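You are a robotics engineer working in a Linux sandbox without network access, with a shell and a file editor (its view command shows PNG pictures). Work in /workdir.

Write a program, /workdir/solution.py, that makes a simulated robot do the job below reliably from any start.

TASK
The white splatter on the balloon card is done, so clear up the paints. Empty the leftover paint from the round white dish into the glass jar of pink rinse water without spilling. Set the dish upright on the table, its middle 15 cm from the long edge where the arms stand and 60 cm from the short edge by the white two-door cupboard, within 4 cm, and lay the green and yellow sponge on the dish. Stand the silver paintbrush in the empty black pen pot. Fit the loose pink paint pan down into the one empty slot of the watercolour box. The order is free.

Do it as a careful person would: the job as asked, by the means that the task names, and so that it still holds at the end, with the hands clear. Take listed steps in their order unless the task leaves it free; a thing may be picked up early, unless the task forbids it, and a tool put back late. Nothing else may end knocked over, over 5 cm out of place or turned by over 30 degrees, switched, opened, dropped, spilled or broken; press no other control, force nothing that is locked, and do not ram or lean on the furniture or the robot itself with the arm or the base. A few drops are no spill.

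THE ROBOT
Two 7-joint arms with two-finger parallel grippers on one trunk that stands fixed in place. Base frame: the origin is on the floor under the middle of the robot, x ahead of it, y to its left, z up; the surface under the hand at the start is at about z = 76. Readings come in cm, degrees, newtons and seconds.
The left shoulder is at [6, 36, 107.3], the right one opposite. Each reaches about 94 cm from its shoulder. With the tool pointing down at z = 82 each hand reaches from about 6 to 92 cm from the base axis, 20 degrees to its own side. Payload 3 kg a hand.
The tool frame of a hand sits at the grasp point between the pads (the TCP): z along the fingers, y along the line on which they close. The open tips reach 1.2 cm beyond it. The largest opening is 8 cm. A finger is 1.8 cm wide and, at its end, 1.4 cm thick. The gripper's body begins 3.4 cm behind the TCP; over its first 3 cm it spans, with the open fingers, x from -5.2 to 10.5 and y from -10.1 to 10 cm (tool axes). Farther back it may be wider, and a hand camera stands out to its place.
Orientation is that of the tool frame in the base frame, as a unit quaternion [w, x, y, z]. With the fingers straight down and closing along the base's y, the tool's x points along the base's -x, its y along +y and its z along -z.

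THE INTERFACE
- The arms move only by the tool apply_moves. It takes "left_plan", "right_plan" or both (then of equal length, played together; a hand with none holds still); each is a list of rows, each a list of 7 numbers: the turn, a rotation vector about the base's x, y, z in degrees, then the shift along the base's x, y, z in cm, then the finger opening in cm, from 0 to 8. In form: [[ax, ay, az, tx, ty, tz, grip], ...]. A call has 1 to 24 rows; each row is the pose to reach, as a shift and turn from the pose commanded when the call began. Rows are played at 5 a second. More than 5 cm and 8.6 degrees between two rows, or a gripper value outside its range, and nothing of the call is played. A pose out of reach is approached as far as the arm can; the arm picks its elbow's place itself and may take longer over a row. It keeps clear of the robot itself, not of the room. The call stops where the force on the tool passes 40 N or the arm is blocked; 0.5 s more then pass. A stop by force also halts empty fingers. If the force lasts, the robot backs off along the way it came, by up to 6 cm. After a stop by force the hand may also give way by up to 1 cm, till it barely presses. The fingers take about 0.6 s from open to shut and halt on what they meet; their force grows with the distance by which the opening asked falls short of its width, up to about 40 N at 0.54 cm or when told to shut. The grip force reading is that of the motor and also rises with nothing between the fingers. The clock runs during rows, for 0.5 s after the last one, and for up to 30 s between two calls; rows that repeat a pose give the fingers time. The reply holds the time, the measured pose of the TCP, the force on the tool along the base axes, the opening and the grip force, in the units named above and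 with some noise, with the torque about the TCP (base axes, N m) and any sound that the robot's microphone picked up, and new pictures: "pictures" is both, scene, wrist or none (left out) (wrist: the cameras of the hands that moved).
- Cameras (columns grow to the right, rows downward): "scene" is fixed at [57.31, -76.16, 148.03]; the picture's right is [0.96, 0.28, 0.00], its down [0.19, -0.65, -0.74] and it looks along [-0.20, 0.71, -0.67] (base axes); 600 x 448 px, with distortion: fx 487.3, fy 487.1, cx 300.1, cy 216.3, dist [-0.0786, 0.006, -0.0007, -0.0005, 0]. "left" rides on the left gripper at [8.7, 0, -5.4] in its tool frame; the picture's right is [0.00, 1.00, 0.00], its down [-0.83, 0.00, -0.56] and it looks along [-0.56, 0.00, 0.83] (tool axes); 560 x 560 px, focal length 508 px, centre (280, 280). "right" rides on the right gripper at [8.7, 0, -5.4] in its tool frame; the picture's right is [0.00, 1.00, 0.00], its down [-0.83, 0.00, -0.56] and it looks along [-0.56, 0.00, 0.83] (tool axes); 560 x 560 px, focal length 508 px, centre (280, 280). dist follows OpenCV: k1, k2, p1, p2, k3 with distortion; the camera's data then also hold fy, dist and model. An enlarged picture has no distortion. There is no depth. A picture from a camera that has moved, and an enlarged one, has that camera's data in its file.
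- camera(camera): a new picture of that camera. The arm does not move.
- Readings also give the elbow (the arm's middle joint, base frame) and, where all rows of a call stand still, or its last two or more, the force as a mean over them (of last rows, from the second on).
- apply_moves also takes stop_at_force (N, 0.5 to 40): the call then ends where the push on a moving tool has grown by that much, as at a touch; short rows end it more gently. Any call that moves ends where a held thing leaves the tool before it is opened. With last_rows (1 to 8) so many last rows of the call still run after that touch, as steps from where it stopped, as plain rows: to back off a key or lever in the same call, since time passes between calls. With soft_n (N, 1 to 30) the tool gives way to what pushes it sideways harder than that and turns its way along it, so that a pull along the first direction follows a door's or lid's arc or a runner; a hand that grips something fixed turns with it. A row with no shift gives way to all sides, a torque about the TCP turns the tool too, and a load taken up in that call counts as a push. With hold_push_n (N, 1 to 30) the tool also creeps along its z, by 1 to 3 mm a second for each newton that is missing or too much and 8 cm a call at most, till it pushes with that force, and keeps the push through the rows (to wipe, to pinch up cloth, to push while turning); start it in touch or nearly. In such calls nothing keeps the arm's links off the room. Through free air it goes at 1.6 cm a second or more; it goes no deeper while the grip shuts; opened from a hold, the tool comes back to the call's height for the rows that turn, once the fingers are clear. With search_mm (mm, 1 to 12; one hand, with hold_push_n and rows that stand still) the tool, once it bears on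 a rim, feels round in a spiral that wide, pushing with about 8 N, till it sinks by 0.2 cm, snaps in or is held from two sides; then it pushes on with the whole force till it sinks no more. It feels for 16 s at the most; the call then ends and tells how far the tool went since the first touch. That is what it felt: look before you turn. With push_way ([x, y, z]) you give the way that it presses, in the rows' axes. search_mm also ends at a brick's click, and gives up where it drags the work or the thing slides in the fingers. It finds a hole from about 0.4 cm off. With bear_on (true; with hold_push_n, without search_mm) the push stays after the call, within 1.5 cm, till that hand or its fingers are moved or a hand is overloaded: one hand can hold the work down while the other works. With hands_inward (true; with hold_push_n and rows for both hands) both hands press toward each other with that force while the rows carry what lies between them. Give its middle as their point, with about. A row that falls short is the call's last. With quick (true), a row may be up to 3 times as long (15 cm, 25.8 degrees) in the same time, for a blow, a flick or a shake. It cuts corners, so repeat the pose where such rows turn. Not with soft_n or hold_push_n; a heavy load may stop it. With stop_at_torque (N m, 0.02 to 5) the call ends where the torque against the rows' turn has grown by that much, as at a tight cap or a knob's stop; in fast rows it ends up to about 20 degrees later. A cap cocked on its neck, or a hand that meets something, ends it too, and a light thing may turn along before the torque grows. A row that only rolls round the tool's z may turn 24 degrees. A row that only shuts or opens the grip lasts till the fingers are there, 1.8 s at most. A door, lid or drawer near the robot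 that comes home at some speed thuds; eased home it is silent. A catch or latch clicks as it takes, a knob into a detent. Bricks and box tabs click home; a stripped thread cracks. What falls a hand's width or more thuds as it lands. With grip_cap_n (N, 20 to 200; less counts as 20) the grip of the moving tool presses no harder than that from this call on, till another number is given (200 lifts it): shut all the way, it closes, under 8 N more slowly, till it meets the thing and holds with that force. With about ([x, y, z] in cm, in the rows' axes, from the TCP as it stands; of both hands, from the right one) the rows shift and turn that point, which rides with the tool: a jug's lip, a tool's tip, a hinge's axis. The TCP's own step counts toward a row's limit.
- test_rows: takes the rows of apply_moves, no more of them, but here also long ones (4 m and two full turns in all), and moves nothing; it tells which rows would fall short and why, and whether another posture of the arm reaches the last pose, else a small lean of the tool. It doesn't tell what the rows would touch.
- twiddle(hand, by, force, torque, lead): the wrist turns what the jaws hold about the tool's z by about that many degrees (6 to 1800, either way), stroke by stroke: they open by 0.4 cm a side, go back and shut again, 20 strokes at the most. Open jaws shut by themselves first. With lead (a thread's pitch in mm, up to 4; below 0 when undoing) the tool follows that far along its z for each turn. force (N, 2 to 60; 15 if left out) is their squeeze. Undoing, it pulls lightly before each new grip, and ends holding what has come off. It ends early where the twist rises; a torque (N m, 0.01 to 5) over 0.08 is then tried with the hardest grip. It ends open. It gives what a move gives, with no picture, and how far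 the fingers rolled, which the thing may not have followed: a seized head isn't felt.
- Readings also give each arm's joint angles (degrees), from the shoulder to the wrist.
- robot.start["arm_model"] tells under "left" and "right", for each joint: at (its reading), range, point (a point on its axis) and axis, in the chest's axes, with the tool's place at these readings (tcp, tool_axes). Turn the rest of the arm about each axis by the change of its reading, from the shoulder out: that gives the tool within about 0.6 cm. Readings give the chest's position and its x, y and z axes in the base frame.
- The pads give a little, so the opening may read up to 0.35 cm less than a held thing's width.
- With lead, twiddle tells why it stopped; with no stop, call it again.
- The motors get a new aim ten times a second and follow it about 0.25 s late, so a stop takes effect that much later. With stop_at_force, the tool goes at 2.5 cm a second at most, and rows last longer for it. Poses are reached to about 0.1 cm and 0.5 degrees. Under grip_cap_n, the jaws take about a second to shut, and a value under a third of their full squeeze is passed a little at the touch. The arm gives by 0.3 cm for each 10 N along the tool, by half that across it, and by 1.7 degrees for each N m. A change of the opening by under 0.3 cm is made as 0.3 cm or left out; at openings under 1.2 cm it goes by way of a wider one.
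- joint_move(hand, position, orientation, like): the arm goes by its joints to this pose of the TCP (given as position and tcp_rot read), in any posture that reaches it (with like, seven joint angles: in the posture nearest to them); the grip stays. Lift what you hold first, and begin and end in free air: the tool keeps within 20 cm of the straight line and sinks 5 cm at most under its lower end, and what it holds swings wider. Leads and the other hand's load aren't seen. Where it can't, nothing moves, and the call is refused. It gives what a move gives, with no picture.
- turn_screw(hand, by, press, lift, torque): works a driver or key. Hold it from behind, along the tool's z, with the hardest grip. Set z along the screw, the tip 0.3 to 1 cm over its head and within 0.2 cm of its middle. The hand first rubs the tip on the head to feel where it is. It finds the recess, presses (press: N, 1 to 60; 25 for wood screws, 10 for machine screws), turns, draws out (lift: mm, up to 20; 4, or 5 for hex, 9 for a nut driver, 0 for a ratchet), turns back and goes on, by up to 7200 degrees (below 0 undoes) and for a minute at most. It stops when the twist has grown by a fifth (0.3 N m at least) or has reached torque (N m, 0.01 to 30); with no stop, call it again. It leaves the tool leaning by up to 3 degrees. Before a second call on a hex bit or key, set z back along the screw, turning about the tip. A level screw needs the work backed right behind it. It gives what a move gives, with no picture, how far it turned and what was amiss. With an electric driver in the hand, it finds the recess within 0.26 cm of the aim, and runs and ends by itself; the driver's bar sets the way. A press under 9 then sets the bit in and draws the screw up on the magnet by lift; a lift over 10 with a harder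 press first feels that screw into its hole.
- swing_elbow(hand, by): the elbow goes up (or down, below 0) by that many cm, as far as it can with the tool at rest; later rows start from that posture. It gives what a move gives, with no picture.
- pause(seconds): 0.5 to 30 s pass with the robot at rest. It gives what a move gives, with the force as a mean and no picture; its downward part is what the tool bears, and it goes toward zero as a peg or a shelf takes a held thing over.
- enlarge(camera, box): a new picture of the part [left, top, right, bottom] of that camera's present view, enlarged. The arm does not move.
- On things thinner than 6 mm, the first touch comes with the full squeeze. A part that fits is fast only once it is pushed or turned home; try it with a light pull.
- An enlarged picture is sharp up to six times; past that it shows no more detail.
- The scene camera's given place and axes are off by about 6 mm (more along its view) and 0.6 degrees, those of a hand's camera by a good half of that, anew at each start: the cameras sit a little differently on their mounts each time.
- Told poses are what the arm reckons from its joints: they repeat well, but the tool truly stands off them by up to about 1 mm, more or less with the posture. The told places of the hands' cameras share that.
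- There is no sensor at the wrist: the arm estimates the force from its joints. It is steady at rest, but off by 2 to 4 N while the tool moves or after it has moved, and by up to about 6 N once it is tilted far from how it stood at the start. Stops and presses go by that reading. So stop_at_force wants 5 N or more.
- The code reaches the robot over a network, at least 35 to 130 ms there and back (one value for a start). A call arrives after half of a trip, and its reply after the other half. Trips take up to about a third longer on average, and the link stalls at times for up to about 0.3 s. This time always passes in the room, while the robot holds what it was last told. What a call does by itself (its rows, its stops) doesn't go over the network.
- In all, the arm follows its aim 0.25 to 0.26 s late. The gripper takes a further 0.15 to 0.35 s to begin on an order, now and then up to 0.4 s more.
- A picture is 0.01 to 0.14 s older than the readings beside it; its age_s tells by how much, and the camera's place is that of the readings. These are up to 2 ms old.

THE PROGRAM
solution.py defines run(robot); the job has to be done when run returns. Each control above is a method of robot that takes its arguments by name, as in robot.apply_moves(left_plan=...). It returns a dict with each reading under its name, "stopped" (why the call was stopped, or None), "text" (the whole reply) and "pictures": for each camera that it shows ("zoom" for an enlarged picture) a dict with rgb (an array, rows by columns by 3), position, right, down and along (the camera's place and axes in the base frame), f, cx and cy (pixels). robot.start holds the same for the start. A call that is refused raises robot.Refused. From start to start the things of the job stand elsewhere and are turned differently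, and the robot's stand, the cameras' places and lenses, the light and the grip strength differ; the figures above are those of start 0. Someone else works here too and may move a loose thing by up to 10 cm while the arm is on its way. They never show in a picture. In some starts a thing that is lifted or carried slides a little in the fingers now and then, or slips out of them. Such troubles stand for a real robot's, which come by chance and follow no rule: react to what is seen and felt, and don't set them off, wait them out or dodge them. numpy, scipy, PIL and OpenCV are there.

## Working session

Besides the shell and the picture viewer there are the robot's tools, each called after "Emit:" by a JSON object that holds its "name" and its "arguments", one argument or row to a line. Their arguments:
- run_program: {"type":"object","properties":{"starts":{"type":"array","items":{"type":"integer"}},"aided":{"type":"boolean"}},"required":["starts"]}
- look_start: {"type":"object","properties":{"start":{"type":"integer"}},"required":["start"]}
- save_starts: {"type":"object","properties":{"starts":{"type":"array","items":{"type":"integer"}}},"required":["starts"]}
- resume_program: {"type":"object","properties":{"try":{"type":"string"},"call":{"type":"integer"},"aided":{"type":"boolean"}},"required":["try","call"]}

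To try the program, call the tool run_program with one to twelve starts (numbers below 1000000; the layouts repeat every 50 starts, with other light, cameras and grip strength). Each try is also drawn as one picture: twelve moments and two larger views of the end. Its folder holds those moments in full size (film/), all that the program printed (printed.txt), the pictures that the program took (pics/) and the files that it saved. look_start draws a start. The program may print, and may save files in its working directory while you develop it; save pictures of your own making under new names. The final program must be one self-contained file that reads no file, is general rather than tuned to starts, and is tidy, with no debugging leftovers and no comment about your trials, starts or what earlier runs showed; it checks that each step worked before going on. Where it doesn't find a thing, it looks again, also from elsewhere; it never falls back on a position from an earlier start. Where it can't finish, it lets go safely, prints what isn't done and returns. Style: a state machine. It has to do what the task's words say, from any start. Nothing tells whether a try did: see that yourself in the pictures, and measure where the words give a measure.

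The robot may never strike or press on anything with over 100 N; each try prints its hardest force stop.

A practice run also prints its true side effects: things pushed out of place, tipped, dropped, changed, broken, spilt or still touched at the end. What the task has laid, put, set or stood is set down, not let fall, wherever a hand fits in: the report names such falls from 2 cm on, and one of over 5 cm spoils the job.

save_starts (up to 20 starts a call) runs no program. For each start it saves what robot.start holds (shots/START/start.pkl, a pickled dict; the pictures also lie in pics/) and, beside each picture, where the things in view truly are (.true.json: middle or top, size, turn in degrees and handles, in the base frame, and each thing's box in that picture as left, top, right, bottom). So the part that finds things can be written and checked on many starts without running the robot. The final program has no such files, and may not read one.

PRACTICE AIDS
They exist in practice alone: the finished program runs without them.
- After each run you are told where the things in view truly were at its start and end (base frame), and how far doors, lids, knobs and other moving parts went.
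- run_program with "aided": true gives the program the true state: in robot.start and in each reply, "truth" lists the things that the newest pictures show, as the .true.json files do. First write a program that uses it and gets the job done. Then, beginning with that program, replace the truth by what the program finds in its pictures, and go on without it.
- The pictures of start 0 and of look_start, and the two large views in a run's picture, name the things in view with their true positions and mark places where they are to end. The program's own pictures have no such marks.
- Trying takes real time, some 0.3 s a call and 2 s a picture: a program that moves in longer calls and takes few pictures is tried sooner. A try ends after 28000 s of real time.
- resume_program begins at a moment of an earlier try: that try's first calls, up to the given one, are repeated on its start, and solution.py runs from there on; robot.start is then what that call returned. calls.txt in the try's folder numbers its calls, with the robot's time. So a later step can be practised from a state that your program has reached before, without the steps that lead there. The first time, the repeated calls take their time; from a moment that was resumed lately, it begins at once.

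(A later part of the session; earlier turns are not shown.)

View /workdir/view/a.png

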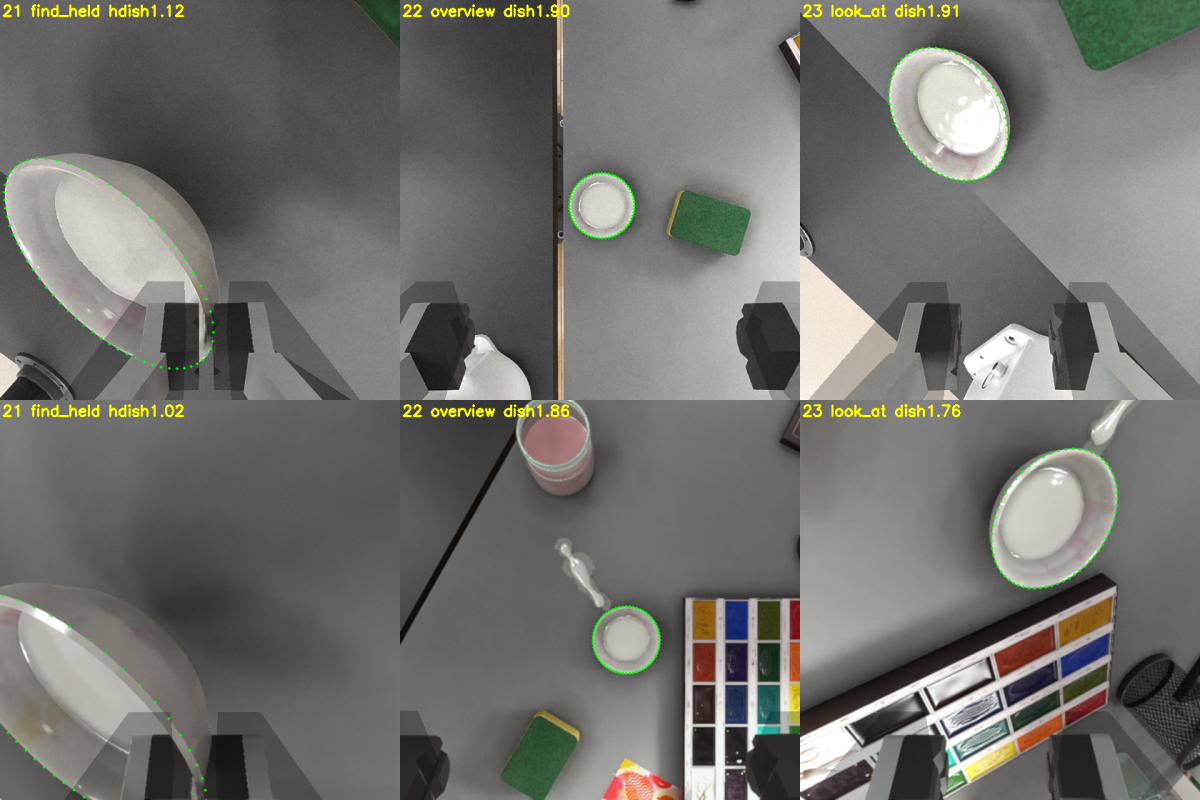

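```bash
cd /workdir; rm -rf runs/*/pics; ls; wc -l src/*.py; cat src/p4_job.py
```

```text
__pycache__
dev
pics
runs
shots
solution.py
src
start0
view
  143 src/p1_head.py
  502 src/p2_vision.py
  361 src/p3_motion.py
  756 src/p4_job.py
 1762 total
# ======================================================================== the job

# How a thing is handled: the finger openings before and in the grip, the finger gaps that mean it
# is held, the level on which it is carried, and where the hand's camera can see past it.
Handling = namedtuple("Handling", "opening squeeze gaps level window")
HANDLING = {
    "pan": Handling(7.6, 0.0, (3.0, 5.8), TABLE_Z + 7.5, (0.2, -0.2)),
    "dish": Handling(2.6, 0.0, (0.12, 0.9), TABLE_Z + 14, (0.0, -0.27)),
    "sponge": Handling(8.0, 5.0, (4.5, 6.3), TABLE_Z + 14, (0.0, -0.25)),
    "brush": Handling(3.0, 0.0, (0.4, 1.5), TABLE_Z + 14, (0.29, 0.0)),
}
# A way to handle a thing: its pose at the start, the tool's pose on it, and its pose on the target.
Move = namedtuple("Move", "start grip end")

HOVER, CLOSE_UP, PRESS_OPENING = 14.0, 4.0, 3.0
SLOT_REACH = 86.0       # the farthest from its shoulder, on the level, that the right hand can fit the pan
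# Points of the table to look down on, as (arm, x, y).
SURVEY = [("left", 36, 50), ("left", 36, 14), ("left", 64, 24), ("right", 36, -24), ("right", 66, -14)]
SEARCH = SURVEY + [(None, x, y) for y in (-12, 12, 36, -36, 60) for x in (66, 48, 30)]
CORNER_SEARCH = [(side, x, y) for x, y in ((36, 50), (26, 62), (26, 42), (36, 74)) for side in ("left", "right")]
BRUSH_GRIP, BRUSH_LEAN, BRUSH_FOOT = 13.4, 26.0, 2.2
POUR_TILTS = (0, 14, 30, 48, 65, 82, 100)
ATTEMPTS, SETBACKS = 5, 25       # the most for one chore, and for the whole job
CHORES = {"pan": "fit the pink pan into its slot",
          "box": "slide the watercolour box back to its place",
          "pour": "empty the dish into the jar",
          "dish": "set the dish at its place",
          "sponge": "lay the sponge on the dish",
          "brush": "stand the brush in the pot"}


def pan_grip(lean):
    """The tool on the ends of the pan, with the fingertips halfway down."""
    grip = frame(-0.012 * lean, 0, 0, 180) @ leaning(-lean)
    return raised(grip, PAN_SIZE[2] / 2 - lowest_fingertip(grip, 0))


def fingertips(lean):
    """The tool with the lowest edge of its fingertips at the origin."""
    return turn(Z, 180) @ leaning(-lean) @ shift(0.9, 0, -1.2)


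def grips_of(name, place):
    """Ways to take a thing that lies at place, as (cost, its pose, the tool's pose on it)."""
    if name == "pan":
        for flip, crosswise, lean in product((0, 180), (0, 90), (25, 30, 19, 34, 8, -5)):
            yield abs(lean - 25) / 6 + crosswise / 60, place @ turn(Z, flip), turn(Z, crosswise) @ pan_grip(lean)
    elif name == "dish":
        for yaw, side in product(range(0, 360, 20), (-1, 1)):
            grip = shift(0, 4.0 * side, 2.55) @ leaning(3, -DISH_WALL_SLOPE * side)
            yield 0, frame(*place_of(place), yaw), grip
    elif name == "sponge":
        for flip, lean in product((0, 180), (0, -12, -24, 10)):
            yield abs(lean + 3) / 15, place @ turn(Z, flip), shift(z=2.3) @ leaning(lean)
    else:
        for lean, roll, floor in product((10, 0, 17), (0, -15, 15), (0, BOX_HEIGHT)):
            tool = place @ frame(BRUSH_GRIP, 0, 0, 180) @ leaning(lean, roll)
            tool = raised(tool, max(0.0, TABLE_Z + floor + 0.12 - lowest_fingertip(tool, 3.0)))
            if difference(tool, place @ shift(BRUSH_GRIP))[0] < 0.95:
                yield abs(lean - 10) / 12 + abs(roll) / 10 + floor, place, inverse(place) @ tool


def lies_flat(pose):
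    return pose[2, 3] < TABLE_Z + 1 and not is_leaning(pose)


def lowest_fingertip(tool, opening):
    return carry(tool, list(product((-0.9, 0.9), (-opening / 2 - 1, opening / 2 + 1), (1.2,))))[:, 2].min()


def sighting(tool, point, window):
    """The tool, shifted on its level so that its camera has the point in the window."""
    camera = tool @ CAMERA
    ray = camera[:3, :3] @ (*window, 1)
    hit = place_of(camera) + ray * (point[2] - camera[2, 3]) / min(ray[2], -0.3)
    return shift(*(point - hit)[:2]) @ tool


def transfers(name, move, target, sight_z):
    """Routes that lift a held thing, swing it to where its camera sees the target, and bring it over."""
    end = target @ shift(*-move.end[:2, 3]) @ move.end
    lifted, above = (at_height(pose, HANDLING[name].level) @ move.grip for pose in (move.start, end))
    lookout = sighting(above, place_of(at_height(target, sight_z)), HANDLING[name].window)
    least = wrap(yaw_of(end) - yaw_of(move.start))
    for yaw_turn in (least, least - np.copysign(360, least)):
        if abs(yaw_turn) < 270:
            yield abs(yaw_turn) / 200, [lifted, *swing(lifted, lookout, yaw_turn), above]


def routes_onto(name, start, grip, target, ends, sight_z=TABLE_Z):
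    """Routes that put a held thing down at one of the ends, given as (cost, pose in the target's frame)."""
    for cost, end in ends:
        move = Move(start, grip, end)
        for turning, poses in transfers(name, move, target, sight_z):
            there = target @ end @ grip
            yield Route(cost + turning, [*poses, there, backed(there, 8)], move)


def any_yaw(z=0.0):
    return [(0, frame(0, 0, z, yaw)) for yaw in range(0, 360, 20)]


def pouring(spout, tilt):
    """The dish tilted over a jar; spout is the middle of the jar's mouth, with x towards the lip."""
    sine, cosine = np.sin(np.radians(tilt)), np.cos(np.radians(tilt))
    lip = shift(-0.3, 0, 1.3 + max(0.0, DISH_HEIGHT * cosine - 1.5 * sine, 0.03 * (tilt - 65)))
    return spout @ lip @ turn(Y, tilt) @ shift(-DISH_RADIUS, 0, -DISH_HEIGHT)


class Job:
    """The state machine. Each state is a method that gives the next state, or None at the end."""

    def __init__(self, robot):
        self.link = Link(robot)
        self.arms = {name: Arm(self.link, name) for name in ("left", "right")}
        self.planner = Planner(list(self.arms.values()))
        self.shoulder = shift(*self.arms["right"].kinematics.points[0])
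        self.places, self.lost = {}, {}
        self.eyes = Eyes(self.link, self.places)
        self.done = {"box"}
        self.counts = Counter()
        self.chore = "survey"
        self.arm = self.held = self.grip = self.watched = self.goal = self.box_home = None

    def run(self):
        state = self.survey
        while state:
            try:
                state = state()
            except Setback as setback:
                print(f"{self.chore}: {setback}")
                state = self.recover if self.count("setback") <= SETBACKS + 2 else None
        for chore, words in CHORES.items():
            if chore not in self.done:
                print("Not done:", words)

    def count(self, *event):
        self.counts[event] += 1
        return self.counts[event]

    # ---- states

    def survey(self):
        self.need("corner")
        pictures = [self.overview(x, y, side) for side, x, y in SURVEY]
        for name in MODELS:
            if name != "brush" or "box" in self.places:
                self.eyes.scan(filter(None, pictures), name)
        return self.choose

    def choose(self):
        if "corner" not in self.places:
            return self.survey
        firsts = {"pan": self.take_pan, "box": self.return_box, "pour": self.take_dish, "dish": self.take_dish,
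                  "sponge": self.take_sponge, "brush": self.take_brush}
        needs = {"dish": "pour", "sponge": "dish"}
        for chore in CHORES:
            ready = chore not in needs or needs[chore] in self.done
            if ready and chore not in self.done and self.count(chore) <= ATTEMPTS:
                self.chore = chore
                return firsts[chore]
        self.chore = "inspect"
        return self.inspect if self.count("inspect") <= 3 else self.park

    def take_pan(self):
        self.need("box")
        if apart(self.places["box"], self.shoulder) > SLOT_REACH:
            return self.draw_box
        if self.counts["insert",] and self.sees("box", self.eyes.pan_is_in_slot, 26):
            return self.press_pan
        self.need("pan")
        if apart(self.places["pan"], self.places["box"]) < 1.0:
            return self.press_pan
        return self.fit_pan if self.take("pan", self.pan_routes) else self.take_pan

    def draw_box(self):
        """Slide the slot's end of the box a little nearer."""
        if self.count("draw") > 4:
            raise Setback("the slot stays out of reach")
        if "box" in self.done:
            self.done.remove("box")
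            self.box_home = self.places["box"]
        far = apart(self.box_home, self.shoulder)
        draw = far - SLOT_REACH + 1.5
        way = (self.shoulder - self.box_home)[:2, 3] / far
        self.slide_box(shift(*draw * way) @ self.box_home @ turn(Z, -1.2 * draw))
        return self.take_pan

    def return_box(self):
        self.need("box")
        self.slide_box(self.box_home)
        self.done.add("box")
        return self.choose

    def fit_pan(self):
        self.bring_to("box", self.pan_routes)
        if not self.insert_pan():
            if self.count("jam") % 4 == 0:
                raise Setback("the pan does not go into the slot")
            return self.fit_pan
        self.let_go(6.6)
        return self.press_pan

    def press_pan(self):
        """Press the pan home along both its long sides, until the touch tells that it is level with the box."""
        tool = self.reach_over_box(PRESS_OPENING, self.places["box"])
        slot = upright(self.places["box"], TABLE_Z + BOX_HEIGHT)
        touches = [slot @ shift(side) @ tool for side in (-1.2, 1.2)]
        if not any(max(self.press(touch, force) for touch in touches) < 0.3 for force in (12, 16, 22)):
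            return self.free_pan
        self.arm.move([backed(self.arm.pose, HOVER)])
        return self.check_pan

    def free_pan(self):
        """Lift a pan that is stuck on the slot by its ends; the recovery lays it on the table."""
        pan = raised(self.places["box"], -0.4)
        grip = pan_grip(tilt_of(self.arm.pose @ turn(X, 180)))
        self.arm.set_fingers(HANDLING["pan"].opening)
        self.arm.move([raised(pan @ grip, 1.5)], step=1)
        self.arm.follow([pan @ grip], step=0.3, stop_at_force=6)
        self.places["pan"] = pan
        self.grasp("pan", grip)
        raise Setback("the pan does not go down into its slot")

    def check_pan(self):
        in_slot = self.eyes.pan_is_in_slot
        if not (in_slot(self.eyes.picture(self.arm)) or self.sees("box", in_slot, 26)):
            raise Setback("the pan is not in its slot")
        self.done.add("pan")
        return self.choose

    def take_dish(self):
        self.need("jar", "sponge")
        if not lies_flat(self.places["sponge"]) or not self.choose_goal():
            self.relay("sponge")
            if not self.choose_goal():
                raise Setback("there is no room at the dish's place")
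        self.need("dish")
        if "pour" in self.done:
            return self.set_dish if self.take("dish", self.dish_routes) else self.take_dish
        return self.pour if self.take("dish", self.pour_routes) else self.take_dish

    def pour(self):
        end = self.bring_to("jar", self.pour_routes).end
        spout = self.places["jar"] @ end
        poses = [pouring(spout, tilt) @ self.grip for tilt in POUR_TILTS]
        self.carry([at_height(pouring(spout, 0), HANDLING["dish"].level) @ self.grip, poses[0]])
        try:
            for pose in poses[1:]:
                if not self.stays("jar"):
                    return self.pour
                self.carry([pose], swivel=2.5, ease=False)
            self.link.call("pause", seconds=3)
        finally:
            nearest = int(np.argmin([difference(pose, self.arm.pose)[1] for pose in poses]))
            self.arm.follow(poses[nearest::-1], swivel=5)
        self.check_hold()
        self.done.add("pour")
        self.chore = "dish"
        return self.set_dish

    def set_dish(self):
        if not self.choose_goal():
            raise Setback("there is no room at the dish's place")
        self.put_down(self.dish_routes, self.goal)
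        return self.check_dish

    def check_dish(self):
        picture = self.overview(*self.goal[:2, 3], self.arm.name, 28)
        if picture is None or not self.eyes.find(picture, "dish") or not self.is_at_goal("dish"):
            raise Setback("the dish is not at its place")
        empty = self.eyes.dish_is_empty(picture) or self.sees("dish", self.eyes.dish_is_empty, 28)
        if not empty and self.count("pour again") == 1:
            self.done.remove("pour")
            raise Setback("paint is left in the dish")
        self.done.add("dish")
        return self.choose

    def take_sponge(self):
        self.need("dish", "sponge")
        self.confirm_dish()
        return self.lay_sponge if self.take("sponge", self.sponge_routes) else self.take_sponge

    def lay_sponge(self):
        end = self.bring_to("dish", self.sponge_routes).end
        self.confirm_dish()
        if not self.set_down(self.places["dish"] @ end, onto="dish"):
            return self.lay_sponge
        if not self.eyes.sponge_is_laid(self.eyes.picture(self.arm)):
            raise Setback("the sponge is not on the dish")
        self.done.add("sponge")
        return self.choose

    def take_brush(self):
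        self.need("box", "pot")
        if "brush" in self.lost.keys() - self.places.keys() and self.sees("pot", self.eyes.pot_holds_brush):
            self.done.add("brush")
            return self.choose
        self.need("brush")
        return self.stand_brush if self.take("brush", self.brush_routes) else self.take_brush

    def stand_brush(self):
        end = self.bring_to("pot", self.brush_routes).end
        place = self.places["pot"] @ end
        entry = shift(*(self.places["pot"] - place)[:2, 3], POT_HEIGHT - 1.5) @ place
        if not self.set_down(place, onto="pot", entry=entry):
            return self.stand_brush
        if not self.eyes.brush_is_stood(self.eyes.picture(self.arm)):
            raise Setback("the brush is not in the pot")
        self.done.add("brush")
        return self.choose

    def inspect(self):
        """Look once more at all that was done; what no longer holds is done again."""
        eyes = self.eyes
        checks = {"brush": ("pot", eyes.pot_holds_brush), "pan": ("box", eyes.pan_is_in_slot),
                  "sponge": ("dish", lambda picture: eyes.sponge_is_laid(picture) and self.is_at_goal("sponge"))}
        undone = [chore for chore, check in checks.items() if chore in self.done and not self.sees(*check)]
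        for chore in undone:
            print(f"inspect: the {chore} is not where it was put")
            for name in ("sponge", "dish") if chore == "sponge" else (chore,):
                self.done.discard(name)
                self.forget(name)
        return self.choose if undone else self.park

    def recover(self):
        """Set down what is held, lift the hand clear, and forget where the chore's thing was."""
< truncated lines 343-473 >
... picture with the idle hand; gives the one before."""
        before, self.watched = self.watched, self.eyes.picture(self.planner.other(self.arm))
        self.watched.cover(carry(self.held_pose(), BODIES[self.held]))
        self.watched.cover_fingers(self.arm)
        return before

    def stays(self, target):
        """Whether the target, hidden from the working hand, is still in place as the idle hand sees it."""
        if self.eyes.has_stayed(target, self.watch(), self.watched) or self.count("alarm", target) > 3:
            return True
        print(f"{self.chore}: the {target} may have been moved")
        return False

    # ---- routes

    def pan_routes(self, start, grip):
        by_its_ends = abs(grip[1, 1]) > 0.9 and grip[0, 2] > 0.2
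        ends = [(0, shift(z=0.7))] if by_its_ends else []
        return routes_onto("pan", start, grip, self.places["box"], ends, TABLE_Z + BOX_HEIGHT)

    def pour_routes(self, start, grip):
        jar = self.places["jar"]
        for yaw_turn in range(-120, 121, 30):
            end = frame(0, 0, JAR_HEIGHT, yaw_of(start) + yaw_turn - yaw_of(jar))
            tilted = [pouring(jar @ end, tilt) @ grip for tilt in POUR_TILTS[::2]]
            turning, poses = next(transfers("dish", Move(start, grip, end), jar, TABLE_Z + JAR_HEIGHT))
            poses[-1] = at_height(pouring(jar @ end, 0), HANDLING["dish"].level) @ grip
            yield Route(turning, [*poses, *tilted], Move(start, grip, end))

    def dish_routes(self, start, grip):
        return routes_onto("dish", start, grip, self.goal, any_yaw())

    def sponge_routes(self, start, grip):
        return routes_onto("sponge", start, grip, self.places["dish"], any_yaw(DISH_HEIGHT), TABLE_Z + DISH_HEIGHT)

    def brush_routes(self, start, grip):
        standing = shift(-BRUSH_FOOT) @ turn(Y, BRUSH_LEAN - 90)
        ends = [(abs(roll) / 25, foot @ standing @ turn(X, roll))
                for _, foot in any_yaw(POT_FLOOR + 0.1) for roll in (0, -25, 25)]
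        return routes_onto("brush", start, grip, self.places["pot"], ends, TABLE_Z + POT_HEIGHT)

    def plans_to_take(self, name, routes_from):
        routes = []
        for cost, start, grip in grips_of(name, self.places[name]):
            reach = [backed(start @ grip, HOVER), start @ grip]
            routes += [Route(cost + route.cost, reach + route.poses, route.note) for route in routes_from(start, grip)]
        return self.planner.choose(routes, self.obstacles(name), HANDLING[name].opening) if routes else []

    def route_from_here(self, routes_from):
        """The best route for the held thing that the arm can follow, or None."""
        here = self.arm.pose
        routes = [route._replace(poses=[here, *route.poses]) for route in routes_from(self.held_pose(), self.grip)]
        plans = routes and self.planner.choose(routes, self.obstacles(self.held), self.arm.gap, self.arm, True)
        return next((plan.route for plan in plans[:8] if self.arm.can_follow(plan.route.poses[1:])), None)

    # ---- handling

    def begin(self, plans):
        """Bring an arm to the beginning of the best plan that it can follow, with the other arm parked."""
        for plan in plans[:6]:
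            self.arm, other = plan.arm, self.planner.other(plan.arm)
            if (self.planner.travel(other, other.parked, self.obstacles())
                    and self.planner.travel(plan.arm, plan.joints, self.obstacles())
                    and (len(plan.route.poses) == 1 or plan.arm.can_follow(plan.route.poses[1:]))):
                return plan
        return None

    def take(self, name, routes_from, may_relay=True):
        """Pick a thing up in a grip that suits its route; False if it had to be laid elsewhere first."""
        handling = HANDLING[name]
        for _ in range(4):
            plan = self.begin(self.plans_to_take(name, routes_from))
            if not plan:
                if not may_relay or self.count("relay", name) > 3:
                    raise Setback(f"no arm can handle the {name} where it lies")
                self.relay(name, routes_from)
                return False
            if self.arm.opening != handling.opening:
                self.arm.set_fingers(handling.opening)
            self.places[name] = plan.route.note.start
            grip = plan.route.note.grip
            if self.close_in(name, grip):
                break
        else:
            raise Setback(f"the {name} does not stay where it was seen")
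        self.grasp(name, grip)
        return True

    def grasp(self, name, grip):
        self.arm.set_fingers(HANDLING[name].squeeze)
        self.link.call("pause", seconds=0.5)
        self.held, self.grip = name, grip
        self.carry([raised(self.arm.pose, 3)], step=0.8)
        self.check_hold()

    def close_in(self, name, grip):
        """Bring the open fingers round a thing, looking on the way; False if it is no longer there."""
        for distance, tolerance in ((CLOSE_UP, 2.5), (0.0, 1.2)):
            before = self.places[name]
            seen = self.look_at(name)
            far, angle = difference(before @ grip, self.places[name] @ grip)
            if not seen or far > tolerance or angle > 15:
                print(f"{self.chore}: the {name} is not where it was seen")
                self.back_off()
                if not seen:
                    self.forget(name)
                    self.need(name)
                return False
            tool = self.places[name] @ grip
            if distance:
                self.arm.move([backed(tool, distance)], step=2.5)
        self.arm.follow([backed(tool, 2.5), tool], step=0.5, stop_at_force=8)
        if difference(self.arm.pose, tool)[0] > (1.0 if name == "sponge" else 0.45):
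            raise Setback(f"the fingers do not get down round the {name}")
        return True

    def held_pose(self):
        return self.arm.pose @ inverse(self.grip)

    def holds(self):
        """Whether the thing is in the fingers; the soft sponge does not show in their gap."""
        low, high = HANDLING[self.held].gaps
        if not low < self.arm.gap < high:
            return False
        return self.held != "sponge" or self.eyes.sponge_is_held(self.arm, self.held_pose())

    def check_hold(self):
        """Make sure that the thing is still in the fingers, and see how it sits there."""
        if not self.holds():
            raise Setback(f"the {self.held} is not in the fingers")
        if self.held in ("pan", "dish"):
            self.grip = inverse(self.eyes.find_held(self.arm, self.held, self.held_pose())) @ self.arm.pose

    def carry(self, poses, **pace):
        full = self.held == "dish" and "pour" not in self.done
        gentle = {"step": 1.0, "swivel": 4, "ease": True} if full else {"step": 2.5, "ease": True}
        self.arm.move(poses, **{**gentle, **pace})
        if self.arm.gap < HANDLING[self.held].gaps[0]:
            raise Setback(f"the {self.held} has slipped out")

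    def bring_to(self, target, routes_from):
        """Carry the held thing to where the target is in sight, following the target if it has moved."""
        for _ in range(4):
            route = self.route_from_here(routes_from)
            if route is None:
                raise Setback(f"the {self.held} cannot be brought to the {target} in this grip")
            self.carry(route.poses[1:5])
            self.check_hold()
            self.watch()
            before = self.places[target]
            if not self.look_at(target):
                ray = (self.arm.pose @ CAMERA)[:3, :3] @ (*HANDLING[self.held].window, 1)
                self.carry([shift(*(-16 * ray)) @ self.arm.pose])
                if not self.look_at(target):
                    self.forget(target)
                    raise Setback(f"the {target} is no longer where it was")
            elif apart(before, self.places[target]) < 1.2:
                return route.note
        raise Setback(f"the {target} does not stay where it was seen")

    def put_down(self, routes_from, spot):
        """Carry the held thing to a spot of the table and set it down there."""
        route = self.route_from_here(routes_from)
        if route is None:
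            raise Setback(f"the {self.held} cannot be set down there in this grip")
        self.carry(route.poses[1:5])
        self.check_hold()
        self.set_down(spot @ route.note.end)

    def set_down(self, place, onto=None, entry=None):
        """Lower the held thing to place until it bears, and let go; False if what it goes onto has moved."""
        entry = raised(place, 5) if entry is None else entry
        self.carry([at_height(entry, HANDLING[self.held].level) @ self.grip])
        for pose in (entry, raised(place, 2)):
            if onto and not self.stays(onto):
                return False
            self.arm.move([pose @ self.grip], step=1.5, stop_at_force=10)
        beyond = 0.3 if self.held == "sponge" else 1.4
        self.arm.follow([raised(place, -beyond) @ self.grip], step=0.15, stop_at_force=5)
        if onto and not self.stays(onto):
            return False
        self.places[self.held] = place
        self.let_go(HANDLING[self.held].opening)
        return True

    def let_go(self, opening):
        self.arm.set_fingers(opening)
        self.held = None
        self.arm.move([backed(self.arm.pose, 3)], step=0.6)
        self.arm.move([backed(self.arm.pose, HOVER - 3)])

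    def back_off(self):
        """Take an empty hand up, clear of the things."""
        if self.arm.pose[2, 3] < TABLE_Z + HOVER:
            self.arm.follow([backed(self.arm.pose, 4)], step=1)
            self.arm.follow([at_height(self.arm.pose, TABLE_Z + HOVER + 2)])

    def put_back(self):
        """Set the held thing down on the table, where it was taken if it can be; else open the empty fingers."""
        name, was = self.held, self.places[self.held]
        free = lies_flat(was) and (name == "brush" or self.room_at([place_of(was)], name) > 5.5)
        ends = any_yaw() if name == "dish" else [(0, shift())]
        for spot in [was] * int(free) + list(islice(self.free_spots(name, self.held_pose()), 12)):
            if not self.holds():
                break
            try:
                return self.put_down(lambda start, grip: routes_onto(name, start, grip, spot, ends), spot)
            except Setback as setback:
                print(f"putting the {name} back: {setback}")
                if not self.held:
                    return
        else:
            self.arm.follow([at_height(self.arm.pose, TABLE_Z + 1.5)], step=0.5, stop_at_force=6)
        self.places[name], self.held = self.held_pose(), None
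        self.forget(name)
        self.arm.set_fingers(HANDLING[name].opening)

    def relay(self, name, onward=None):
        """Lay a thing on a free spot of the table, one from which it can be taken for its onward route."""
        was = self.places[name]
        for spot in islice(self.free_spots(name, shift(46, 0)), 25):
            def routes_from(start, grip):
                return routes_onto(name, start, grip, spot, [(0, shift())])

            self.places[name] = spot
            suitable = onward is None or self.plans_to_take(name, onward)
            self.places[name] = was
            if suitable and self.plans_to_take(name, routes_from):
                self.take(name, routes_from, may_relay=False)
                self.put_down(routes_from, spot)
                return
        raise Setback(f"there is no spot to lay the {name} on")

    def insert_pan(self):
        """Dip one corner of the pan into the slot, slide it to one wall and the next, and level it going down."""
        def at(x, y, z, tilt=0.0):
            return slot @ shift(x, y, z) @ turn(Y, -7 * tilt) @ turn(X, -4.2 * tilt) @ self.grip

        slot = self.places["box"]
        self.carry([at(0.25, -0.25, 1.2)])
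        self.check_hold()
        if not self.eyes.slot_has_stayed(self.view()):
            return False
        out = 0.2 + 0.1 * min(self.count("insert"), 3)
        self.arm.move([at(out, -out, 0.8, 1)], step=0.4, swivel=2)
        self.arm.follow([at(out, -out, -0.6, 1)], step=0.08, stop_at_force=5)
        rim, home = self.held_pose()[2, 3] - slot[2, 3], out - 0.08
        path = [at(out, -out, rim + 0.07, 1), at(-home, -out, rim + 0.05, 1), at(-home, home, rim + 0.03, 1)]
        path += [at(ease - home, home - ease, rim - depth) for ease, depth in ((0.04, 0.22), (0.1, 0.42), (0.1, 0.9))]
        self.arm.follow(path, step=0.06, swivel=1, stop_at_force=8)
        self.check_hold()
        fingers_down = lowest_fingertip(self.arm.pose, 0) < TABLE_Z + BOX_HEIGHT + 0.3
        sunk = slot[2, 3] + rim - self.held_pose()[2, 3]
        seated = fingers_down and sunk > 0.25 and tilt_of(self.held_pose()) < 5
        self.arm.move([raised(self.arm.pose, 0.1 if seated else 1.5)], step=0.3)
        return seated

    def reach_over_box(self, opening, *spots):
        """Get ready to touch these spots, and measure the box anew; gives the tool's pose on a spot."""
        tools = {lean: fingertips(lean) for lean in (25, 30, 19, 34, 12)}
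        routes = [Route(abs(lean - 25) / 6, [backed(spots[0] @ tool, HOVER), *(spot @ tool for spot in spots)], tool)
                  for lean, tool in tools.items()]
        plan = self.begin(self.planner.choose(routes, self.obstacles("pan"), opening))
        if not plan:
            raise Setback("no arm can reach the box")
        self.measure_box()
        self.arm.set_fingers(opening)
        return plan.route.note

    def measure_box(self):
        if not self.look_at("box"):
            self.forget("box")
            raise Setback("the box is not where it was expected")

    def slide_box(self, to):
        """Slide the box to another pose, with the spread fingertips pressed on the strip between two rows."""
        strip = shift(-1.5 * PAN_PITCH[0], 1.5 * PAN_PITCH[1])
        tool = strip @ self.reach_over_box(8.0, self.places["box"] @ strip, to @ strip)
        touch = self.places["box"] @ tool
        self.arm.move([raised(touch, 1.5)], step=2.5)
        self.arm.follow([raised(touch, -0.6)], step=0.2, stop_at_force=6)
        self.arm.follow([at_height(to @ tool, self.arm.pose[2, 3])], step=0.3, hold_push_n=10, push_way=[0, 0, -1])
        self.arm.move([backed(self.arm.pose, HOVER)], step=2)
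        self.places["box"] = to
        self.measure_box()
        if apart(self.places["box"], to) > 2.0:
            raise Setback("the box does not slide along")

    def press(self, touch, force):
        """Press with the fingertips down to a pose; gives how far above it they were held up."""
        self.arm.move([raised(touch, 1.5)], step=2.5)
        self.arm.follow([raised(touch, -0.2)], step=0.2, stop_at_force=force)
        held_up = self.arm.pose[2, 3] - touch[2, 3]
        self.arm.move([raised(touch, 1.5)], step=1)
        return held_up


def run(robot):
    Job(robot).run()
```

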